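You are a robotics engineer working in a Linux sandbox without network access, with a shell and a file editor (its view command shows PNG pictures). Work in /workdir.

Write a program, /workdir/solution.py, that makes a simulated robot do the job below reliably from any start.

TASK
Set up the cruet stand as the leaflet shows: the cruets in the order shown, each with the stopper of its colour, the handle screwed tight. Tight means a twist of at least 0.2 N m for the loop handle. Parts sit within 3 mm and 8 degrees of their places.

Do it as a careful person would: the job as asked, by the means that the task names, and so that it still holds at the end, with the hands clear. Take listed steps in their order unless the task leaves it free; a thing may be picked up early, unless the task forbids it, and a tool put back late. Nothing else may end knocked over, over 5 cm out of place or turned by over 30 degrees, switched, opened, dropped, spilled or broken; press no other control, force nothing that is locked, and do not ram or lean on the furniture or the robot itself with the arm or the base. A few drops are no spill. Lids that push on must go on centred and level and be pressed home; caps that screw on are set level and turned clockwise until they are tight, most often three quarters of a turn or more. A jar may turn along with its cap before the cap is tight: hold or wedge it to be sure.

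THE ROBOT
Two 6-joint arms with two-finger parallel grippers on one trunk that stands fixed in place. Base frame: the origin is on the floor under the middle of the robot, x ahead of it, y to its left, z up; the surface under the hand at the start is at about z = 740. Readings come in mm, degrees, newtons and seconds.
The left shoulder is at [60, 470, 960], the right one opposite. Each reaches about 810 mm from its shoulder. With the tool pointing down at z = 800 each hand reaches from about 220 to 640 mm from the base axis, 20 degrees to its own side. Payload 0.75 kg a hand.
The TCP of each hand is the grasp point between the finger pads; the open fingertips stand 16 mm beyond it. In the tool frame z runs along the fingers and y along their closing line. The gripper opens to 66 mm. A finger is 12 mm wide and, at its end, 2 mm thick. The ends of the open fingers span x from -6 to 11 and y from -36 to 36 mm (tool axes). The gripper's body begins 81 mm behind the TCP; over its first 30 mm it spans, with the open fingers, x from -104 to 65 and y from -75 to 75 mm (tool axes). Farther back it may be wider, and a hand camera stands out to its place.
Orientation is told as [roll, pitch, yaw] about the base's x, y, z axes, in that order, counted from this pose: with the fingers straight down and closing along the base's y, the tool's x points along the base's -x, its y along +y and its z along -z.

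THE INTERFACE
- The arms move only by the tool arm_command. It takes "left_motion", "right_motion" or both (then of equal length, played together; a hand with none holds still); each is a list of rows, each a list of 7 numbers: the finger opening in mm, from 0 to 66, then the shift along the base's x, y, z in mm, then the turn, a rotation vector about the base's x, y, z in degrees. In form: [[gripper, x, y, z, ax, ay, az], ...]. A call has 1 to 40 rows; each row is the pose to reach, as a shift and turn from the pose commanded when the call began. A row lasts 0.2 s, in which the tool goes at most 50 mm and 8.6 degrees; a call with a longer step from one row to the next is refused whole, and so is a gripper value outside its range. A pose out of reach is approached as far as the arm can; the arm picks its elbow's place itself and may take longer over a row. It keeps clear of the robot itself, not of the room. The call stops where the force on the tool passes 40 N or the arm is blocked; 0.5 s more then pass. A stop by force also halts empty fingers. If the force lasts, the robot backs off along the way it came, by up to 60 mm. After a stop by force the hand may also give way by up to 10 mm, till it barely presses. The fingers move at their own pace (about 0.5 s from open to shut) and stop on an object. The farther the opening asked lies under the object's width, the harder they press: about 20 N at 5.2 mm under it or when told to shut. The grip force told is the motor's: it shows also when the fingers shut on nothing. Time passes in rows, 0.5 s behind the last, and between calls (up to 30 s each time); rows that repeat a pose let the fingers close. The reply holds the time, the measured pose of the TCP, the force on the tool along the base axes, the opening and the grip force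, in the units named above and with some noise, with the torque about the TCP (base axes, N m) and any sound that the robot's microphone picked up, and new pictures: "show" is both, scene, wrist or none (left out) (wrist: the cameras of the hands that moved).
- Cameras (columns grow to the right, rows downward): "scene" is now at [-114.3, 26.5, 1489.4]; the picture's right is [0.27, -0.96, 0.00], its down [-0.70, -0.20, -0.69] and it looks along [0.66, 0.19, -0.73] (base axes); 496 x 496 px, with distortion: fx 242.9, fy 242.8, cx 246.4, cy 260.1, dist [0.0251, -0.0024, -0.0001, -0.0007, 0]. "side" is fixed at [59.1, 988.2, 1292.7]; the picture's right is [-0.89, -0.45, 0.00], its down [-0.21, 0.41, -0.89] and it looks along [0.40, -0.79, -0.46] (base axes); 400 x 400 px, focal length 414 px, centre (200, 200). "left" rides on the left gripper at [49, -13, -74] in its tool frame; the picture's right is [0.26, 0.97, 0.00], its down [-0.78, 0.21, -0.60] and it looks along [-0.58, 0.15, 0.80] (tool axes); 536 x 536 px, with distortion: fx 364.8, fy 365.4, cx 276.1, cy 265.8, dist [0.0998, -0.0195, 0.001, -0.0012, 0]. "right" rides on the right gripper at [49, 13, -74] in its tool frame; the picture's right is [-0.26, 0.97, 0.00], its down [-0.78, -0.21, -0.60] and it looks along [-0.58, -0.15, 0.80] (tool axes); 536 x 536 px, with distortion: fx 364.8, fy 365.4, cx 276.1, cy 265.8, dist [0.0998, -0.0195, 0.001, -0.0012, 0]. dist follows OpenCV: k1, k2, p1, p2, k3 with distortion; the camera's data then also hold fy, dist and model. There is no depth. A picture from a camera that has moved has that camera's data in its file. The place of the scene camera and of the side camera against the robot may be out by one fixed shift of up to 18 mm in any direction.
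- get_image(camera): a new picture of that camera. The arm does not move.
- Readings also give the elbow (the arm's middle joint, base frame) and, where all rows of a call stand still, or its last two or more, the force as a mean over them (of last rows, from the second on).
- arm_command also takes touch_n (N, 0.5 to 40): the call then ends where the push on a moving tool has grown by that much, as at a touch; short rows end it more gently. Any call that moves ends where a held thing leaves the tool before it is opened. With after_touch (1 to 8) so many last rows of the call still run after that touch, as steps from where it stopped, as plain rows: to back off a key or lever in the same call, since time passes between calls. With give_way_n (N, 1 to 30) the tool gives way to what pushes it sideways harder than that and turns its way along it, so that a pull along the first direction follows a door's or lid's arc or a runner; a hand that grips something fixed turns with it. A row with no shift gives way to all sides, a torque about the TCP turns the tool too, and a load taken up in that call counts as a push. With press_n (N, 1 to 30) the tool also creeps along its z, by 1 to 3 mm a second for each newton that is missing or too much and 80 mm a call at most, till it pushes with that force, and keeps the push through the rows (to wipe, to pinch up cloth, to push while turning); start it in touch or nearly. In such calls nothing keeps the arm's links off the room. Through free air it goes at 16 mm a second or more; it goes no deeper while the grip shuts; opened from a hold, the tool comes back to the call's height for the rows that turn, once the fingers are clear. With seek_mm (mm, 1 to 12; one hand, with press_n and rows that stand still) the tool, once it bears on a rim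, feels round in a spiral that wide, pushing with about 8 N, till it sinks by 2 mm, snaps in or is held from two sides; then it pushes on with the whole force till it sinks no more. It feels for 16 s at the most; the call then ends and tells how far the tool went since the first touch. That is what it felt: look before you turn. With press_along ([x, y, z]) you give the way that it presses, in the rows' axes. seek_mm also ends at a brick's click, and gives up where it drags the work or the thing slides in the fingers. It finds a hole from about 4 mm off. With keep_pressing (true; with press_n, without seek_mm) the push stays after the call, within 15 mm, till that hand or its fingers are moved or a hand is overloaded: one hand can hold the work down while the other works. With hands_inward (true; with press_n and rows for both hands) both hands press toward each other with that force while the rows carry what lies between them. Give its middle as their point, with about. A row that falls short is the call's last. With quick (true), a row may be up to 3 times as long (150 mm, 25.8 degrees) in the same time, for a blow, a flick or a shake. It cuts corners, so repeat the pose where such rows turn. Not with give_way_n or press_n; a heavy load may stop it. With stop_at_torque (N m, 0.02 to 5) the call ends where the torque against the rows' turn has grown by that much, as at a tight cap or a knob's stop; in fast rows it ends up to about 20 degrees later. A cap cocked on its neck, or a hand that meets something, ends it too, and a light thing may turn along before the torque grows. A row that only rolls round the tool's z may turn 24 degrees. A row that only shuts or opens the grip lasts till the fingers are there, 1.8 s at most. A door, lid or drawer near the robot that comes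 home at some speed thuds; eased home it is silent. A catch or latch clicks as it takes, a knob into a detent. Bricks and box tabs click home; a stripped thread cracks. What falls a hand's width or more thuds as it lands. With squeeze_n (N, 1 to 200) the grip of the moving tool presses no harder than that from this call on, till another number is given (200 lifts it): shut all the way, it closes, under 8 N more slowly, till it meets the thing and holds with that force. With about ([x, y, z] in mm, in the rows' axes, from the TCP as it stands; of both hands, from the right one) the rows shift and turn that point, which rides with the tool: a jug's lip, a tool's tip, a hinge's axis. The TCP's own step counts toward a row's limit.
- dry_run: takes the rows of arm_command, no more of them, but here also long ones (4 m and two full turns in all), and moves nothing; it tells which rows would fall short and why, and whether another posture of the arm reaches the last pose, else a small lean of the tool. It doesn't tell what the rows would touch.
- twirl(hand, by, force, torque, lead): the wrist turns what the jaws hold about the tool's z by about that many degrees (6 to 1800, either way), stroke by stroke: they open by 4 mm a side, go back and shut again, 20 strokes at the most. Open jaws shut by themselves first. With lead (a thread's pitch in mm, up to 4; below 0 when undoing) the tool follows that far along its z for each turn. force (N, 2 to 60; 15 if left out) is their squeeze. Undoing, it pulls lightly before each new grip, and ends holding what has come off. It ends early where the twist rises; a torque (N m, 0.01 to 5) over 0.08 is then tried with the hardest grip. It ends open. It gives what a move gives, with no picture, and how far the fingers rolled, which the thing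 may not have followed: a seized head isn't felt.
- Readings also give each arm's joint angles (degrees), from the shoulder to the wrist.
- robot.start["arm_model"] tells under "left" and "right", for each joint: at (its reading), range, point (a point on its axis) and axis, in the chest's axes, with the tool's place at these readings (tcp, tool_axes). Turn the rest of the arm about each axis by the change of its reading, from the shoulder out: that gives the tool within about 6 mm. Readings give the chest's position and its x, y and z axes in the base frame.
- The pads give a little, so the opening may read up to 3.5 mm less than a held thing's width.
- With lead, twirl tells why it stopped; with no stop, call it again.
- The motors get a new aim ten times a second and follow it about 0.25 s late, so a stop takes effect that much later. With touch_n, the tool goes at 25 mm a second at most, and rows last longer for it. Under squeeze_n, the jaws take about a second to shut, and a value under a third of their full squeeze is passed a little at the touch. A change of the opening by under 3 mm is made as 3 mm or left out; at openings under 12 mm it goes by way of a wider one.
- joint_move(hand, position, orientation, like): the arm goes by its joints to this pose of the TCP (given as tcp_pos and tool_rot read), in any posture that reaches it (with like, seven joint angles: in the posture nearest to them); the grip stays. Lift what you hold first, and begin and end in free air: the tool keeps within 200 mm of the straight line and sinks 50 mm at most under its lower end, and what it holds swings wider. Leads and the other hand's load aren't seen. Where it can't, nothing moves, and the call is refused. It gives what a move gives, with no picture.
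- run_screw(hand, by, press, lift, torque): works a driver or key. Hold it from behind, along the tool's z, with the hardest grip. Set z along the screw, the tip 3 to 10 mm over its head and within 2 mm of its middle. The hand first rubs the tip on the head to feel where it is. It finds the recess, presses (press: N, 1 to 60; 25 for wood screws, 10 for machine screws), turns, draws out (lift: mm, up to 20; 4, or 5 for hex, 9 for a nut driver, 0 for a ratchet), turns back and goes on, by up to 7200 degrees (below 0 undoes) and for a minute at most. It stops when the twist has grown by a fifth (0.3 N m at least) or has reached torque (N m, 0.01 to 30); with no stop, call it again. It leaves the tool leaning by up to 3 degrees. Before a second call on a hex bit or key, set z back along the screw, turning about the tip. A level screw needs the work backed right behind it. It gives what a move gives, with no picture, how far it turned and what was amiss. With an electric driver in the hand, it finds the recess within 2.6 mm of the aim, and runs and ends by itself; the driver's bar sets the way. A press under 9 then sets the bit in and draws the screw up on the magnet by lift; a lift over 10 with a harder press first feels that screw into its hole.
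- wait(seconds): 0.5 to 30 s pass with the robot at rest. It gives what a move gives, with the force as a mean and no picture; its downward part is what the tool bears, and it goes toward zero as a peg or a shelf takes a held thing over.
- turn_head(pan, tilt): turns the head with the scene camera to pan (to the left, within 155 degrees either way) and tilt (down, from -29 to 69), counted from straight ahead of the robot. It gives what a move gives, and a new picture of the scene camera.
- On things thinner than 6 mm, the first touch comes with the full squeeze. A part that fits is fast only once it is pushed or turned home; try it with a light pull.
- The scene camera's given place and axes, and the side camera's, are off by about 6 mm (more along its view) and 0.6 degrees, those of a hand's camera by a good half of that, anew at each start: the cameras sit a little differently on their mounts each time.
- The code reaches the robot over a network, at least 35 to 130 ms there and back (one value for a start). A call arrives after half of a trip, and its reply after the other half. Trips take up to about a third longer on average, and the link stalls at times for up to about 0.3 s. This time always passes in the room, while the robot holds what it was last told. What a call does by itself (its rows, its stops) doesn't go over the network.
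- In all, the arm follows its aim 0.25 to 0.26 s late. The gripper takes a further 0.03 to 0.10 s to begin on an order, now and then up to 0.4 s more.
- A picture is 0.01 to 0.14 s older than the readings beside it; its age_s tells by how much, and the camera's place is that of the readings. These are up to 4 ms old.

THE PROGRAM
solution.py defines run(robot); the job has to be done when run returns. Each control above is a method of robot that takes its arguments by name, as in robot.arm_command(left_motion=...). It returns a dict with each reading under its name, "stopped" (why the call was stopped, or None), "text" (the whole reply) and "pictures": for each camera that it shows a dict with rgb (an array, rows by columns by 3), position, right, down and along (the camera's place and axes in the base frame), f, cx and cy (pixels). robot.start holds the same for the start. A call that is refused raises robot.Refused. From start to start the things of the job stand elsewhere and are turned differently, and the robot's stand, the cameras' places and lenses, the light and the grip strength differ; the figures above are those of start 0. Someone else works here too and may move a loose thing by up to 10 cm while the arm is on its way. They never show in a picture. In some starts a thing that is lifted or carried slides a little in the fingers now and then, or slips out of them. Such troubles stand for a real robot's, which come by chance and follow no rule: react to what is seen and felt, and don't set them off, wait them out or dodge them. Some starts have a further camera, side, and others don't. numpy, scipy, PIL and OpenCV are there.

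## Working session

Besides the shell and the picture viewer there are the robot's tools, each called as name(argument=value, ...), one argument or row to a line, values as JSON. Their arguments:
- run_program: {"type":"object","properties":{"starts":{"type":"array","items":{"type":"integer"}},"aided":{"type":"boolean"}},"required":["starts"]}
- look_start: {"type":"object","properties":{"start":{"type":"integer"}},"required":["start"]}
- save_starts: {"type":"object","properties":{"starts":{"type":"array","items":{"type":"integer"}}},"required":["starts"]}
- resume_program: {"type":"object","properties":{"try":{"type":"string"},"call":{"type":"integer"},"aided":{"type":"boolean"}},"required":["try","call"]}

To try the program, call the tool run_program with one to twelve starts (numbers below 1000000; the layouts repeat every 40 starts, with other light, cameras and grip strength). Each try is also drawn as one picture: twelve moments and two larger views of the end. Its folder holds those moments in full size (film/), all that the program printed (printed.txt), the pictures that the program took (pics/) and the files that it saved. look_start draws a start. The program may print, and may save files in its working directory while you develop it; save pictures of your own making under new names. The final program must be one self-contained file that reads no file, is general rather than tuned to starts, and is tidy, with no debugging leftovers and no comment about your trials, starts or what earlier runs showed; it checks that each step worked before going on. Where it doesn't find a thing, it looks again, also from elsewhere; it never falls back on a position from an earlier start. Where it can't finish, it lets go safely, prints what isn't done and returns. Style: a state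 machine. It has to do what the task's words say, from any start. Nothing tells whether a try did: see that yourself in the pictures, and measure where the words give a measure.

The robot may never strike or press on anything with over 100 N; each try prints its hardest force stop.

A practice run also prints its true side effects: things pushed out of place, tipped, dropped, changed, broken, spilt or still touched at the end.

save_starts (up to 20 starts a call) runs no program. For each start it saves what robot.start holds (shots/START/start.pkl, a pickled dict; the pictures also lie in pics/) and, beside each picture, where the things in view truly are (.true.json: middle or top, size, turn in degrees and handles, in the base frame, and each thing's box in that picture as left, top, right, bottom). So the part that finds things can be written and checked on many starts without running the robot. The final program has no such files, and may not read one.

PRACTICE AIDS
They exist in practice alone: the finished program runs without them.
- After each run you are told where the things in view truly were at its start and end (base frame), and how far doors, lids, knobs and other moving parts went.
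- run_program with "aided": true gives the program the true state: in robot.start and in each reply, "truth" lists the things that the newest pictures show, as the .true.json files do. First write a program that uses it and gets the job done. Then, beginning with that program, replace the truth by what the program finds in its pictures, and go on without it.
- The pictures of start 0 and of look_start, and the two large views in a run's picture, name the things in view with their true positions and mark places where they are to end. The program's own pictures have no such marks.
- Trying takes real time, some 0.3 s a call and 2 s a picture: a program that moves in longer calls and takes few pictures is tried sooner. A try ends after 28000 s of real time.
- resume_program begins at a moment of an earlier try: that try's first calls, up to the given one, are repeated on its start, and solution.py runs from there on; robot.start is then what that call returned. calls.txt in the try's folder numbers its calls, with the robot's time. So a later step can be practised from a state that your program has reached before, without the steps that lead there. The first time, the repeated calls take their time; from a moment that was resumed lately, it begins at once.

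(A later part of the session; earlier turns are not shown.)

```bash
cd /workdir && sed -n 1,700p solution.py
```

```text
"""Sets up the cruet stand: frame on the post, cruets in the leaflet's order, stoppers, and the handle screwed tight.

The hand cameras find the parts by fitting models of them to the pictures, and a Kalman filter learns the arms' errors
from the same sightings. A planner picks the hand, the grasp and any stops on the table. Job is the state machine:

    survey -> choose -> approach -> grip -> carry -> insert -> choose -> ... -> inspect -> finish
                        (the stand)    `-> slide    `-> set_down     `-> screw <-> regrip, tighten

A state that finds its step has not worked raises Setback, which leads to recover and a fresh look.
Lengths are in mm and angles in degrees.
"""
import collections
import contextlib
import functools
import itertools

import cv2
import numpy as np
from scipy import ndimage
from scipy.spatial import ConvexHull
from scipy.spatial.distance import cdist
from scipy.spatial.transform import Rotation

# ---------------------------------------------------------------- geometry

UP = np.array([0.0, 0.0, 1.0])
TOOL_DOWN = np.diag([-1.0, 1.0, -1.0])


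def unit(v):
    v = np.asarray(v, float)
    return v / np.maximum(np.linalg.norm(v, axis=-1, keepdims=True), 1e-12)


def norm(v):
    return float(np.linalg.norm(v))


def wrap(angle, period=360.0):
    return (angle + period / 2) % period - period / 2


def rot(vector):
    """Rotation matrix of a rotation vector in degrees."""
    return cv2.Rodrigues(np.radians(np.asarray(vector, float)))[0]


def rotvec(matrix):
    return Rotation.from_matrix(matrix).as_rotvec(degrees=True)


def rot_axis(index, angle):
    c, s = np.cos(np.radians(angle)), np.sin(np.radians(angle))
    i, j = (index + 1) % 3, (index + 2) % 3
    matrix = np.eye(3)
    matrix[i, i], matrix[i, j], matrix[j, i], matrix[j, j] = c, -s, s, c
    return matrix


def swing(a, b):
    """The least rotation that takes direction a to direction b."""
    axis = np.cross(unit(a), unit(b))
    return rot(unit(axis) * np.degrees(np.arctan2(norm(axis), unit(a) @ unit(b))))


def angle_between(a, b):
    return float(np.degrees(np.arccos(np.clip(unit(a) @ unit(b), -1, 1))))


def heading(v):
    return float(np.degrees(np.arctan2(v[1], v[0])))


def direction(angle):
    return rot_axis(2, angle)[:, 0]


class Pose:
    """A rigid placement: rotation R and position p."""

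    def __init__(self, p=(0, 0, 0), R=None):
        self.p = np.array(p, float)
        self.R = np.eye(3) if R is None else np.array(R, float)

    def __matmul__(self, other):
        return Pose(self.p + self.R @ other.p, self.R @ other.R)

    def __call__(self, points):
        return np.asarray(points, float) @ self.R.T + self.p

    @property
    def axis(self):
        return self.R[:, 2]

    def inverse(self):
        return Pose(-self.R.T @ self.p, self.R.T)

    def shifted(self, shift):
        return Pose(self.p + shift, self.R)

    def raised(self, height):
        return self.shifted(UP * height)

    def turned(self, turn, about=None):
        about = self.p if about is None else about
        return Pose(about + turn @ (self.p - about), turn @ self.R)

    def angle_to(self, other):
        return norm(rotvec(other.R @ self.R.T))

    def toward(self, other, share):
        return Pose(self.p + share * (other.p - self.p), rot(share * rotvec(other.R @ self.R.T)) @ self.R)


def tool_axes(yaw, tilt=0.0):
    """Fingers down, closing line level, leaning by tilt so that they point along the heading yaw."""
    return rot_axis(2, yaw) @ rot_axis(1, -tilt) @ TOOL_DOWN


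# ---------------------------------------------------------------- kinematics

UPPER_ARM = np.array([60.0, 0.0, 300.0])
FOREARM, HAND = 300.0, 199.7
FLANGE_TO_TOOL = np.array([[0.0, 0, 1], [0, 1, 0], [-1, 0, 0]])
JOINT_LOW = np.array([-175.0, -104, 2, -175, -105, -175])
JOINT_HIGH = np.array([175.0, 70, 152, 175, 126, 175])


class Chain:
    """The six joints of one arm."""

    def __init__(self, side):
        self.sign = -1.0 if side == "left" else 1.0
        self.shoulder = np.array([60.0, -470.0 * self.sign, 960.0])

    def links(self, q):
        """Each joint's point and axis, and the tool's pose."""
        R1 = rot_axis(2, self.sign * q[0])
        R2 = R1 @ rot_axis(1, q[1])
        R3 = R2 @ rot_axis(1, q[2] - 90)
        R5 = R3 @ rot_axis(0, self.sign * q[3]) @ rot_axis(1, q[4])
        R6 = R5 @ rot_axis(0, self.sign * q[5])
        elbow = self.shoulder + R2 @ UPPER_ARM
        wrist = elbow + R3[:, 0] * FOREARM
        points = np.array([self.shoulder, self.shoulder, elbow, wrist, wrist, wrist])
        axes = np.array([self.sign * UP, R1[:, 1], R1[:, 1], self.sign * R3[:, 0], R5[:, 1], self.sign * R5[:, 0]])
        return points, axes, Pose(wrist + R6[:, 0] * HAND, R6 @ FLANGE_TO_TOOL)

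    def forward(self, q):
        return self.links(q)[2]

    def inverse(self, pose, near=None):
        """Joint angles for a tool pose (wrist bent forward, or as in near); None out of reach."""
        d = pose.p - HAND * pose.axis - self.shoulder
        radius, span, upper = np.hypot(d[0], d[1]), norm(d), norm(UPPER_ARM)
        if not 60 < span < upper + FOREARM - 0.05:
            return None
        lift = np.arccos((upper ** 2 + span ** 2 - FOREARM ** 2) / (2 * upper * span))
        bend = np.arccos((upper ** 2 + FOREARM ** 2 - span ** 2) / (2 * upper * FOREARM))
        offset = np.degrees(np.arctan2(UPPER_ARM[0], UPPER_ARM[2]))
        q = np.zeros(6)
        q[0] = self.sign * heading(d)
        q[1] = 90 - np.degrees(np.arctan2(d[2], radius) + lift) - offset
        q[2] = 180 - np.degrees(bend) + offset
        M = (rot_axis(2, self.sign * q[0]) @ rot_axis(1, q[1] + q[2] - 90)).T @ pose.R @ FLANGE_TO_TOOL.T
        q[3] = self.sign * np.degrees(np.arctan2(M[1, 0], -M[2, 0]))
        q[4] = np.degrees(np.arccos(np.clip(M[0, 0], -1, 1)))
        q[5] = self.sign * np.degrees(np.arctan2(M[0, 1], M[0, 2]))
        if near is None:
            return q
        options = [q, q * [1, 1, 1, 1, -1, 1] + [0, 0, 0, 180, 0, 180]]
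        return min((near + wrap(o - near) for o in options), key=lambda o: norm(o - near))


# ---------------------------------------------------------------- solids and their edges

class Lathe:
    """A solid of revolution. The profile (radius, height) runs anticlockwise; creases are its drawn corners."""

    CELL = 0.25

    def __init__(self, profile, creases=(), place=None, spacing=2.5):
        self.profile = np.array(profile, float)
        self.place = place or Pose()
        r, z = self.profile.T
        self.low, self.size = z.min(), np.array([r.max(), np.ptp(z)])
        self.centre = self.place([0, 0, self.low + self.size[1] / 2])
        self.reach = float(np.hypot(self.size[0], self.size[1] / 2))
        self.section = np.zeros((self.size[::-1] / self.CELL + 4).astype(int), np.uint8)
        outline = (self.profile - [0, self.low]) / self.CELL + [0, 1]
        cv2.fillPoly(self.section, [np.round(outline * 16).astype(np.int32)], 1, shift=4)
        self.section = cv2.erode(self.section, np.ones((3, 3), np.uint8)).astype(bool)
        step = np.roll(self.profile, -1, 0) - self.profile
        corners = [(k, a) for k in range(len(r)) if r[k] > 0
                   for a in np.linspace(0, 2 * np.pi, int(2 * np.pi * r[k] / spacing) + 4, endpoint=False)]
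        counts = np.maximum(np.round(np.linalg.norm(step, axis=1) / spacing), 1).astype(int)
        sides = [(k, (i + 0.5) / n, s) for k, n in enumerate(counts) if r[k] + np.roll(r, -1)[k] > 0
                 for i in range(n) for s in (-1, 1)]
        self.corner, self.corner_angle = np.array([c[0] for c in corners]), np.array([c[1] for c in corners])
        self.side, self.side_share, self.side_sign = (np.array(column) for column in zip(*sides))
        self.crease = np.isin(self.corner, list(creases))

    def edges(self, eye):
        """Points and tangents of the edges, and which of them are drawn for an eye at this place."""
        eye = self.place.inverse()(eye)
        distance, bearing = max(np.hypot(eye[0], eye[1]), 1e-6), np.arctan2(eye[1], eye[0])
        step = np.roll(self.profile, -1, 0) - self.profile
        normal = unit(step[:, ::-1] * [1, -1])

        def spun(rz, angle):
            return np.c_[rz[:, 0] * np.cos(angle), rz[:, 0] * np.sin(angle), rz[:, 1]]

        k, angle = self.corner, self.corner_angle
        points = spun(self.profile[k], angle)
        before, after = spun(normal[k - 1], angle), spun(normal[k], angle)
        front_before, front_after = ((before * (eye - points)).sum(1) > 0), ((after * (eye - points)).sum(1) > 0)
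        convex = (normal[k - 1] * step[k]).sum(1) < 0
        drawn = ((front_before != front_after) & convex) | (self.crease & front_before & front_after)
        rims = points, np.c_[-np.sin(angle), np.cos(angle), 0 * angle], drawn

        k = self.side
        rz = self.profile[k] + step[k] * self.side_share[:, None]
        slope = normal[k, 1] / np.where(abs(normal[k, 0]) < 1e-9, 1e-9, normal[k, 0])
        cosine = (rz[:, 0] - slope * (eye[2] - rz[:, 1])) / distance
        angle = bearing + self.side_sign * np.arccos(np.clip(cosine, -1, 1))
        limbs = spun(rz, angle), spun(unit(step[k]), angle), (abs(cosine) < 1) & (normal[k, 0] > 0)

        points, tangents, drawn = (np.concatenate(pair) for pair in zip(rims, limbs))
        return self.place(points), tangents @ self.place.R.T, drawn

    def pieces(self):
        """Sets of points whose convex hulls together make up the solid's surface."""
        angles = np.arange(20) * np.pi / 10
        circles = [self.place(np.c_[r * np.cos(angles), r * np.sin(angles), z + 0 * angles]) for r, z in self.profile]
        return [np.r_[a, b] for a, b in zip(circles, circles[1:])]

    def hides(self, eye, points):
        hidden = np.zeros(len(points), bool)
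        length = np.linalg.norm(points - eye, axis=1)
        rays = (points - eye) / length[:, None]
        middle = rays @ (self.centre - eye)
        half = np.sqrt(np.maximum(self.reach ** 2 - norm(self.centre - eye) ** 2 + middle ** 2, 0))
        first, last = middle - half, np.minimum(middle + half, length - 0.3)
        near = (half > 0) & (last > first)
        if near.any():
            depth = first[near, None] + (last - first)[near, None] * np.linspace(0, 1, 32)
            local = self.place.inverse()(eye) + (rays[near] @ self.place.R)[:, None] * depth[..., None]
            rows = np.clip((local[..., 2] - self.low) / self.CELL + 1.5, 0, self.section.shape[0] - 1).astype(int)
            columns = np.minimum(np.hypot(local[..., 0], local[..., 1]) / self.CELL + 0.5, self.section.shape[1] - 1)
            hidden[near] = self.section[rows, columns.astype(int)].any(1)
        return hidden


class Wire:
    """Straight edges, each from one point to another."""

    def __init__(self, segments, spacing=1.5):
        self.segments = np.array(segments, float)
        counts = np.linalg.norm(self.segments[:, 1] - self.segments[:, 0], axis=1) // spacing + 1
        self.index = np.repeat(np.arange(len(counts)), counts.astype(int))
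        self.share = np.concatenate([(np.arange(n) + 0.5) / n for n in counts])[:, None]

    def edges(self, eye):
        a, b = self.segments[self.index, 0], self.segments[self.index, 1]
        return a + self.share * (b - a), unit(b - a), np.ones(len(a), bool)

    def pieces(self):
        return []

    def hides(self, eye, points):
        return np.zeros(len(points), bool)


class Convex(Wire):
    """The convex hull of some corners, with the given straight edges."""

    def __init__(self, corners, segments=None, spacing=1.5):
        super().__init__([corners[:2]] if segments is None else segments, spacing)
        self.corners, self.planes = corners, ConvexHull(corners).equations

    def pieces(self):
        return [np.linspace(self.corners[:, None], self.corners[None], 7).reshape(-1, 3)]

    def hides(self, eye, points):
        start = self.planes[:, :3] @ eye + self.planes[:, 3] + 0.15
        rate = (points - eye) @ self.planes[:, :3].T
        cross = -start / np.where(abs(rate) < 1e-9, 1e-9, rate)
        return np.where(rate < 0, cross, 0).max(1) < np.where(rate >= 0, cross, 1).min(1)


class Placed:
    """A shape at a pose, as one of the solids of a larger shape."""

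    def __init__(self, shape, pose):
        self.shape, self.pose, self.back = shape, pose, pose.inverse()

    def edges(self, eye):
        points, tangents, drawn = self.shape.edges(self.back(eye))
        return self.pose(points), tangents @ self.pose.R.T, drawn

    def pieces(self):
        return [self.pose(piece) for piece in self.shape.pieces]

    def hides(self, eye, points):
        return self.shape.hides(self.back(eye), self.back(points))


class Shape:
    """A rigid thing made of solids, with its middle so high on its z axis."""

    def __init__(self, solids, middle):
        self.solids, self.middle = solids, np.array([0.0, 0.0, middle])
        self.pieces = [piece for solid in solids for piece in solid.pieces()]
        self.area = np.ptp(np.concatenate(self.pieces), axis=0)[1:].prod()

    def edges(self, eye):
        return [np.concatenate(column) for column in zip(*(solid.edges(eye) for solid in self.solids))]

    def hides(self, eye, points):
        return np.any([solid.hides(eye, points) for solid in self.solids], axis=0)


def square(side, height):
    return np.array([[x * side / 2, y * side / 2, height] for x, y in ((1, 1), (-1, 1), (-1, -1), (1, -1))])


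def loop_of(corners):
    return list(zip(corners, np.roll(corners, -1, 0)))


# ---------------------------------------------------------------- the parts and the fingers (mm)

TABLE = 740.0
DISC_TOP, FRAME_SEAT, POST_TOP, HANDLE_SEAT, STUD_TOP = 15.0, 41.5, 62.3, 63.6, 77.0
RING_OFFSET, RING_HEIGHT, HUB_HEIGHT = 33.0, 8.2, 22.0
CRUET_HEIGHT, PEG_LENGTH, BLOCK_HEIGHT = 90.0, 13.7, 24.0
LOOP_CENTRE, LOOP_RADIUS, LOOP_TUBE = 77.0, 19.0, 3.7
PLAN_VIEW_HEIGHT, PLAN_VIEW_SETBACK, LEAFLET_HEIGHT = 62.0, 33.0, 270.0
RINGS = [np.array([x * RING_OFFSET, y * RING_OFFSET, 0]) for x, y in ((1, 1), (1, -1), (-1, -1), (-1, 1))]  # clockwise


def make_box(low, high, spacing):
    return Convex(np.r_[low, high], loop_of(low) + loop_of(high) + list(zip(low, high)), spacing)


POST = make_box(square(9.5, FRAME_SEAT), square(9.5, POST_TOP), 1.0)
POST_ANY_WAY = Convex(np.concatenate([POST.corners @ rot_axis(2, yaw) for yaw in (0, 30, 60)]), [(UP * 45, UP * 50)])


def make_stand(post):
    return Shape([
        post,
        Lathe([(0, 0), (72.3, 0), (73.4, 12.6), (72.2, DISC_TOP), (0, DISC_TOP)], [2, 3], spacing=4),
        Lathe([(0, DISC_TOP), (13, DISC_TOP), (8, 20.8), (8, 38.4), (11.1, 39.4), (11.1, FRAME_SEAT), (0, FRAME_SEAT)],
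              [1, 5], spacing=2),
        Lathe([(0, POST_TOP), (2.6, POST_TOP), (2.6, 76.4), (2, STUD_TOP), (0, STUD_TOP)], spacing=1.5)], 40)


def make_frame():
    ring = [(19.8, 0), (23.5, 0), (23.5, RING_HEIGHT), (21, RING_HEIGHT), (19.8, 6.7)]
    hub = [(0, 0), (11.6, 0), (11.6, 21.4), (11, HUB_HEIGHT), (0, HUB_HEIGHT)]
< truncated lines 362-426 >
..., information=np.zeros((6, 6)), pull=np.zeros(6), match=0.0, share=0.0, count=0):
        self.pose, self.information, self.pull = pose, information, pull
        self.match, self.share, self.count = match, share, count


class View:
    """One picture with its camera. Blockers are the (shape, pose) pairs that may hide what is looked for."""

    def __init__(self, picture, pose=None):
        u, _, vt = np.linalg.svd(np.array([picture["right"], picture["down"], picture["along"]], float).T)
        self.pose = pose or Pose(picture["position"], u @ vt)
        self.focal = np.array([picture["f"], picture.get("fy", picture["f"])])
        self.centre = np.array([picture["cx"], picture["cy"]])
        self.dist = np.array(picture.get("dist", np.zeros(5)), float)
        self.rgb = picture["rgb"]
        self.size = self.rgb.shape[0]
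        self.smooth = cv2.GaussianBlur(self.rgb.astype(np.float32), (0, 0), 0.7)
        soft = cv2.GaussianBlur(self.smooth, (0, 0), 0.8)
        gx, gy = cv2.Sobel(soft, -1, 1, 0) / 8, cv2.Sobel(soft, -1, 0, 1) / 8
        xx, xy, yy = (gx * gx).mean(2), (gx * gy).mean(2), (gy * gy).mean(2)
        self.grain = 3 * np.sqrt(np.percentile(xx + yy, 25)) + 0.3
        self.edge_maps = np.zeros((8, self.size, self.size), np.float32)
        for k in range(8):
            c, s = np.cos(k * np.pi / 8), np.sin(k * np.pi / 8)
            across = np.maximum(c * c * xx + 2 * c * s * xy + s * s * yy, 0)
            contrast = np.sqrt(across) - np.sqrt(np.maximum(xx + yy - across, 0))
            self.edge_maps[k] = cv2.GaussianBlur(contrast / (np.sqrt(xx + yy) + self.grain), (0, 0), 1.0)

    def project(self, points):
        local = (np.asarray(points, float) - self.pose.p) @ self.pose.R
        depth = np.maximum(local[..., 2], 1e-3)
        x, y = np.clip(local[..., 0] / depth, -1.6, 1.6), np.clip(local[..., 1] / depth, -1.6, 1.6)
        k1, k2, p1, p2, _ = self.dist
        r2 = x * x + y * y
        gain = 1 + k1 * r2 + k2 * r2 * r2
        return np.stack([x * gain + 2 * p1 * x * y + p2 * (r2 + 2 * x * x),
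                         y * gain + p1 * (r2 + 2 * y * y) + 2 * p2 * x * y], -1) * self.focal + self.centre

    def rays(self, pixels):
        matrix = np.array([[self.focal[0], 0, self.centre[0]], [0, self.focal[1], self.centre[1]], [0, 0, 1]])
        xy = cv2.undistortPoints(np.array(pixels, float).reshape(-1, 1, 2), matrix, self.dist)[:, 0]
        return unit(np.c_[xy, np.ones(len(xy))] @ self.pose.R.T)

    def on_level(self, pixels, height):
        rays = self.rays(pixels)
        return self.pose.p + rays * (height - self.pose.p[2]) / np.minimum(rays[:, 2:], -1e-3)

    def inside(self, pixels, border=4):
        return ((pixels >= border) & (pixels <= self.size - 1 - border)).all(-1)

    def sample(self, image, pixels):
        return cv2.remap(image, pixels.astype(np.float32), None, cv2.INTER_LINEAR, borderMode=cv2.BORDER_REPLICATE)

    def clear(self, points, blockers):
        """Which points the camera sees."""
        seen = self.inside(self.project(points))
        for shape, pose in blockers:
            if seen.any():
                back = pose.inverse()
                seen[seen] = ~shape.hides(back(self.pose.p), back(points[seen]))
        return seen

    def silhouette(self, bodies):
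        """The pixels that these (shape, pose) pairs cover, holes and all."""
        mask = np.zeros((self.size, self.size), np.uint8)
        for shape, pose in bodies:
            pixels = np.round(self.project(pose(np.concatenate(shape.pieces))) * 8).astype(np.int32)
            for piece in np.split(pixels, np.cumsum([len(piece) for piece in shape.pieces])[:-1]):
                cv2.fillConvexPoly(mask, cv2.convexHull(piece), 1, shift=3)
        return mask.astype(bool)

    def contour(self, shape, pose, blockers):
        """The edge points that show, their pixels and normals in the picture, and their share of all edges."""
        eye = pose.inverse()(self.pose.p)
        points, tangents, drawn = shape.edges(eye)
        drawn[drawn] = ~shape.hides(eye, points[drawn])
        points, tangents = pose(points[drawn]), tangents[drawn] @ pose.R.T
        seen = self.clear(points, blockers)
        pixels = self.project(points[seen])
        along = self.project(points[seen] + 0.1 * tangents[seen]) - pixels
        return points[seen], pixels, unit(along[:, ::-1] * [1, -1]), seen.sum() / max(len(seen), 1)

    def scores(self, pixels, normals):
        """How clearly an edge with that normal runs through each pixel, from -1 to 1."""
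        bins = np.round(np.arctan2(normals[..., 1], normals[..., 0]) / np.pi * 8).astype(int) % 8
        cells = np.clip(np.round(pixels).astype(int), 0, self.size - 1)
        return self.edge_maps[bins, cells[..., 1], cells[..., 0]]

    def slide(self, shape, pose, reach, blockers):
        """The pose moved across the picture, by up to reach mm, to where the most edges agree."""
        points, pixels, normals, _ = self.contour(shape, pose, blockers)
        if len(points) < 10:
            return pose
        middle = points.mean(0)
        radius = int(np.clip(reach * self.focal[0] / norm(middle - self.pose.p), 2, 80))
        maps = np.pad(self.edge_maps, ((0, 0), (radius, radius), (radius, radius)))
        bins = np.round(np.arctan2(normals[:, 1], normals[:, 0]) / np.pi * 8).astype(int) % 8
        steps = np.arange(-radius, radius + 1)
        total = -0.04 * len(points) * (steps[:, None] ** 2 + steps ** 2) / radius ** 2
        for (x, y), k in zip(np.round(pixels).astype(int), bins):
            total += maps[k, y:y + len(steps), x:x + len(steps)]
        y, x = np.unravel_index(total.argmax(), total.shape)
        pixel = self.project(middle)
        return pose.turned(swing(*self.rays([pixel, pixel + [steps[x], steps[y]]])), self.pose.p)

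    def crossings(self, pixels, normals, length):
        """Where edges cross each normal within length pixels, and a weight for each."""
        steps = np.arange(-length - 1.5, length + 1.6, 0.5)
        line = pixels[:, None] + steps[None, :, None] * normals[:, None]
        beside = (normals[:, ::-1] * [1, -1])[:, None]
        profile = np.mean([self.sample(self.smooth, line + a * beside) for a in (-1.2, 0, 1.2)], axis=0)
        slope = np.sqrt(((profile[:, 2:] - profile[:, :-2]) ** 2).mean(2))
        slope = ndimage.convolve1d(slope, [0.25, 0.5, 0.25], axis=1)
        a, b, c = slope[:, :-2], slope[:, 1:-1], slope[:, 2:]
        places = steps[2:-2] + 0.25 * np.clip((a - c) / np.minimum(a - 2 * b + c, -1e-6), -1, 1)
        strength = b * b / (b * b + self.grain ** 2) * np.sqrt(b / (b.max(1, keepdims=True) + 1e-6))
        return places, strength * ((b > a) & (b >= c))

    def fit(self, shape, expected, covariance, blockers, pose=None, lengths=(7, 4, 2.5)):
        """Refines a pose on the picture's edges, held to the expected pose as firmly as the covariance says."""
        pose, prior = pose or expected, np.linalg.inv(covariance)
        for length in lengths:
            points, pixels, normals, _ = self.contour(shape, pose, blockers)
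            if len(points) < 10:
                return Sighting(expected)
            places, strength = self.crossings(pixels, normals, length)
            rates = np.stack([((self.project(points + 0.1 * e) - pixels) * normals).sum(1) * 10 for e in np.eye(3)], 1)
            rates = np.c_[rates, np.radians(np.cross(points - pose(shape.middle), rates))]
            worth = min(1.0, 180 / norm(points.mean(0) - self.pose.p)) / 3
            so_far, change = pose_change(expected, pose, shape), np.zeros(6)
            for width in np.geomspace(length / 2, max(length / 6, 0.6), 8):
                votes = strength * np.exp(-0.5 * ((places - (rates @ change)[:, None]) / width) ** 2)
                weighted = rates.T * worth * votes.sum(1) / (votes.sum(1) + 0.15)
                information, pull = weighted @ rates, weighted @ ((votes * places).sum(1) / (votes.sum(1) + 1e-9))
                change = np.linalg.solve(information + prior, pull - prior @ so_far)
            pose = changed_pose(pose, change, shape)
        points, pixels, normals, share = self.contour(shape, pose, blockers)
        match = float(self.scores(pixels, normals).sum() / (len(points) + 5))
        return Sighting(pose, information, pull - information @ change, match, share, len(points))


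def find_mount(picture, tool, opening):
    """The hand camera's pose in the tool's frame, from where the open fingers show."""
    view, fingers = View(picture), make_fingers(opening)
    view.pose = tool.inverse() @ view.pose
    points, _, normals, _ = view.contour(fingers, Pose(), [])
    near_tip = points[:, 2] > -15
    steps = np.arange(-13, 13.1, 1.3)
    shifts = np.array(list(itertools.product(steps, repeat=3)))
    scores = view.scores(view.project(points[near_tip] + shifts[:, None]), normals[near_tip][None]).mean(1)
    best = Pose(shifts[np.argmax(scores - 0.0003 * (shifts ** 2).sum(1))])
    sighting = view.fit(fingers, Pose(), spread(3.5, 0.3), [], best, lengths=(10, 6, 4, 3))
    return sighting.pose.inverse() @ view.pose


# ---------------------------------------------------------------- moving an arm

REVERSAL = np.array([0.05, 0.1, 1.0, 0.03, 0.03, 0.03])  # over so many degrees a joint's friction turns round


class Setback(Exception):
    """A step did not work out; the job looks again and goes on."""


class Arm:
    """One arm. Its joints read wrong by an offset, and by a small part that holds only near one posture."""

    def __init__(self, robot, side):
        self.robot, self.side, self.chain = robot, side, Chain(side)
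        self.read(robot.start)
        self.offset, self.local, self.anchor = np.zeros(6), np.zeros(6), self.reading
        self.relax()
        self.opening, self.held = 66.0, None
        self.mount = find_mount(robot.start["pictures"][side], self.pose, self.width)

    def read(self, reply):
        """Takes in a reply. The tool's pose gives the joint angles more finely than they are told."""
        turn = Rotation.from_euler("xyz", reply[self.side + "_tool_rot"], degrees=True).as_matrix()
        coarse = np.array(reply[self.side + "_joint angles"])[[0, 1, 3, 4, 5, 6]]
        fine = self.chain.inverse(Pose(reply[self.side + "_tcp_pos"], turn @ TOOL_DOWN), coarse)
        self.reading = coarse if fine is None or abs(fine - coarse).max() > 0.5 else fine
        self.reply, self.width = reply, reply[self.side + "_gripper_width"]
        self.moment = np.array(reply[self.side + "_moment"])

    def memory(self, reading):
        return np.exp(-abs(reading - self.anchor).max() / 30)

    def corrected(self, reading):
        return reading + self.offset + self.local * self.memory(reading)

    @property
    def angles(self):
        return self.corrected(self.reading)

    @property
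    def pose(self):
        return self.chain.forward(self.angles)

    @property
    def wound(self):
        """How far the last joint is turned clockwise."""
        return self.chain.sign * self.angles[5]

    def lead(self, angles, way):
        """By how much the commands lead the joints against friction and weight; way is 1 forward, -1 backward."""
        points, _, pose = self.chain.links(angles)
        masses = np.array([points[2], points[3], points[3] + 110 * pose.axis]) - points[0]
        weight = masses @ direction(self.chain.sign * angles[0]) @ [0.5, 0.4, 1.0]
        backward = np.array([-0.15, -0.3 - 0.0026 * weight, -0.62, -0.2, -0.34, -0.08])
        forward = np.array([0.15, -0.1, 0.03, 0.17, 0.24, 0.16])
        return (forward + backward + way * (forward - backward)) / 2

    def play(self, rows, **options):
        """One call of arm_command. Tells why it was stopped, if it was."""
        try:
            self.read(self.robot.arm_command(**{self.side + "_motion": rows}, **options))
        except self.robot.Refused as refusal:
            raise Setback("a move was refused: %s" % refusal) from refusal
        return self.reply["stopped"]

    def follow(self, path, **options):
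        """Plays true joint angles, a row each. Tells why it was stopped, if it was."""
        error, previous, surplus = self.angles - self.reading, self.angles, self.surplus
        poses = [self.chain.forward(self.command)]
        for angles in path:
            step, previous = angles - previous, angles
            way = np.clip(self.way + step / REVERSAL, -1, 1)
            self.way, surplus = way, surplus * np.exp(-abs(step) / 8) * (way * self.way >= 0)
            self.command = angles - error + self.lead(angles, self.way) + surplus
            last, pose = poses[-1], self.chain.forward(self.command)
            parts = int(max(norm(pose.p - last.p) / 48, last.angle_to(pose) / 8.3)) + 1
            poses += [last.toward(pose, part / parts) for part in range(1, parts + 1)]
        for first in range(0, len(poses) - 1, 40):
            rows = [[float(v) for v in (self.opening, *(pose.p - poses[first].p), *rotvec(pose.R @ poses[first].R.T))]
                    for pose in poses[first + 1:first + 41]]
            if self.play(rows, **options):
                break
        self.surplus = np.clip(self.command - self.reading - self.lead(self.angles, self.way), -2, 2)
        stopped = self.reply["stopped"]
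        if stopped or "press_n" in options:
            self.relax()
        return stopped

    def solve(self, pose, near=None):
        angles = self.chain.inverse(pose, self.angles if near is None else near)
        if angles is None:
            raise Setback("a pose is out of reach")
        return angles

    def line(self, target, step):
        """Joint angles along the straight way to a pose, slowing toward its end."""
        start, path = self.pose, [self.angles]
        count = int(max(norm(target.p - start.p) / step, start.angle_to(target) / 6)) + 2
        for share in 1 - (1 - np.arange(1, count + 1) / count) ** 1.5:
            path.append(self.solve(start.toward(target, share), path[-1]))
        return path[1:]

    def run(self, path):
        stopped = self.follow(path)
        if stopped:
            raise Setback("the %s arm was stopped: %s" % (self.side, stopped))
        if norm(self.chain.forward(path[-1]).p - self.pose.p) > 30:
            self.relax()
            raise Setback("the %s arm did not get there" % self.side)

    def go(self, target, step=25):
        self.run(self.line(target, step))

    def arc(self, goal, bulge=np.zeros(3)):
        """Joint angles on the way to these, all joints in step, with the middle shifted by bulge. None out of reach."""
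        start, path = self.angles, []
        length = norm(self.chain.forward(goal).p - self.pose.p) + 2 * norm(bulge)
        count = int(max(length / 32, abs(goal - start).max() / 5.5)) + 3
        for phase in np.pi * np.arange(1, count + 1) / count:
            angles = start + (goal - start) * (1 - np.cos(phase)) / 2
```

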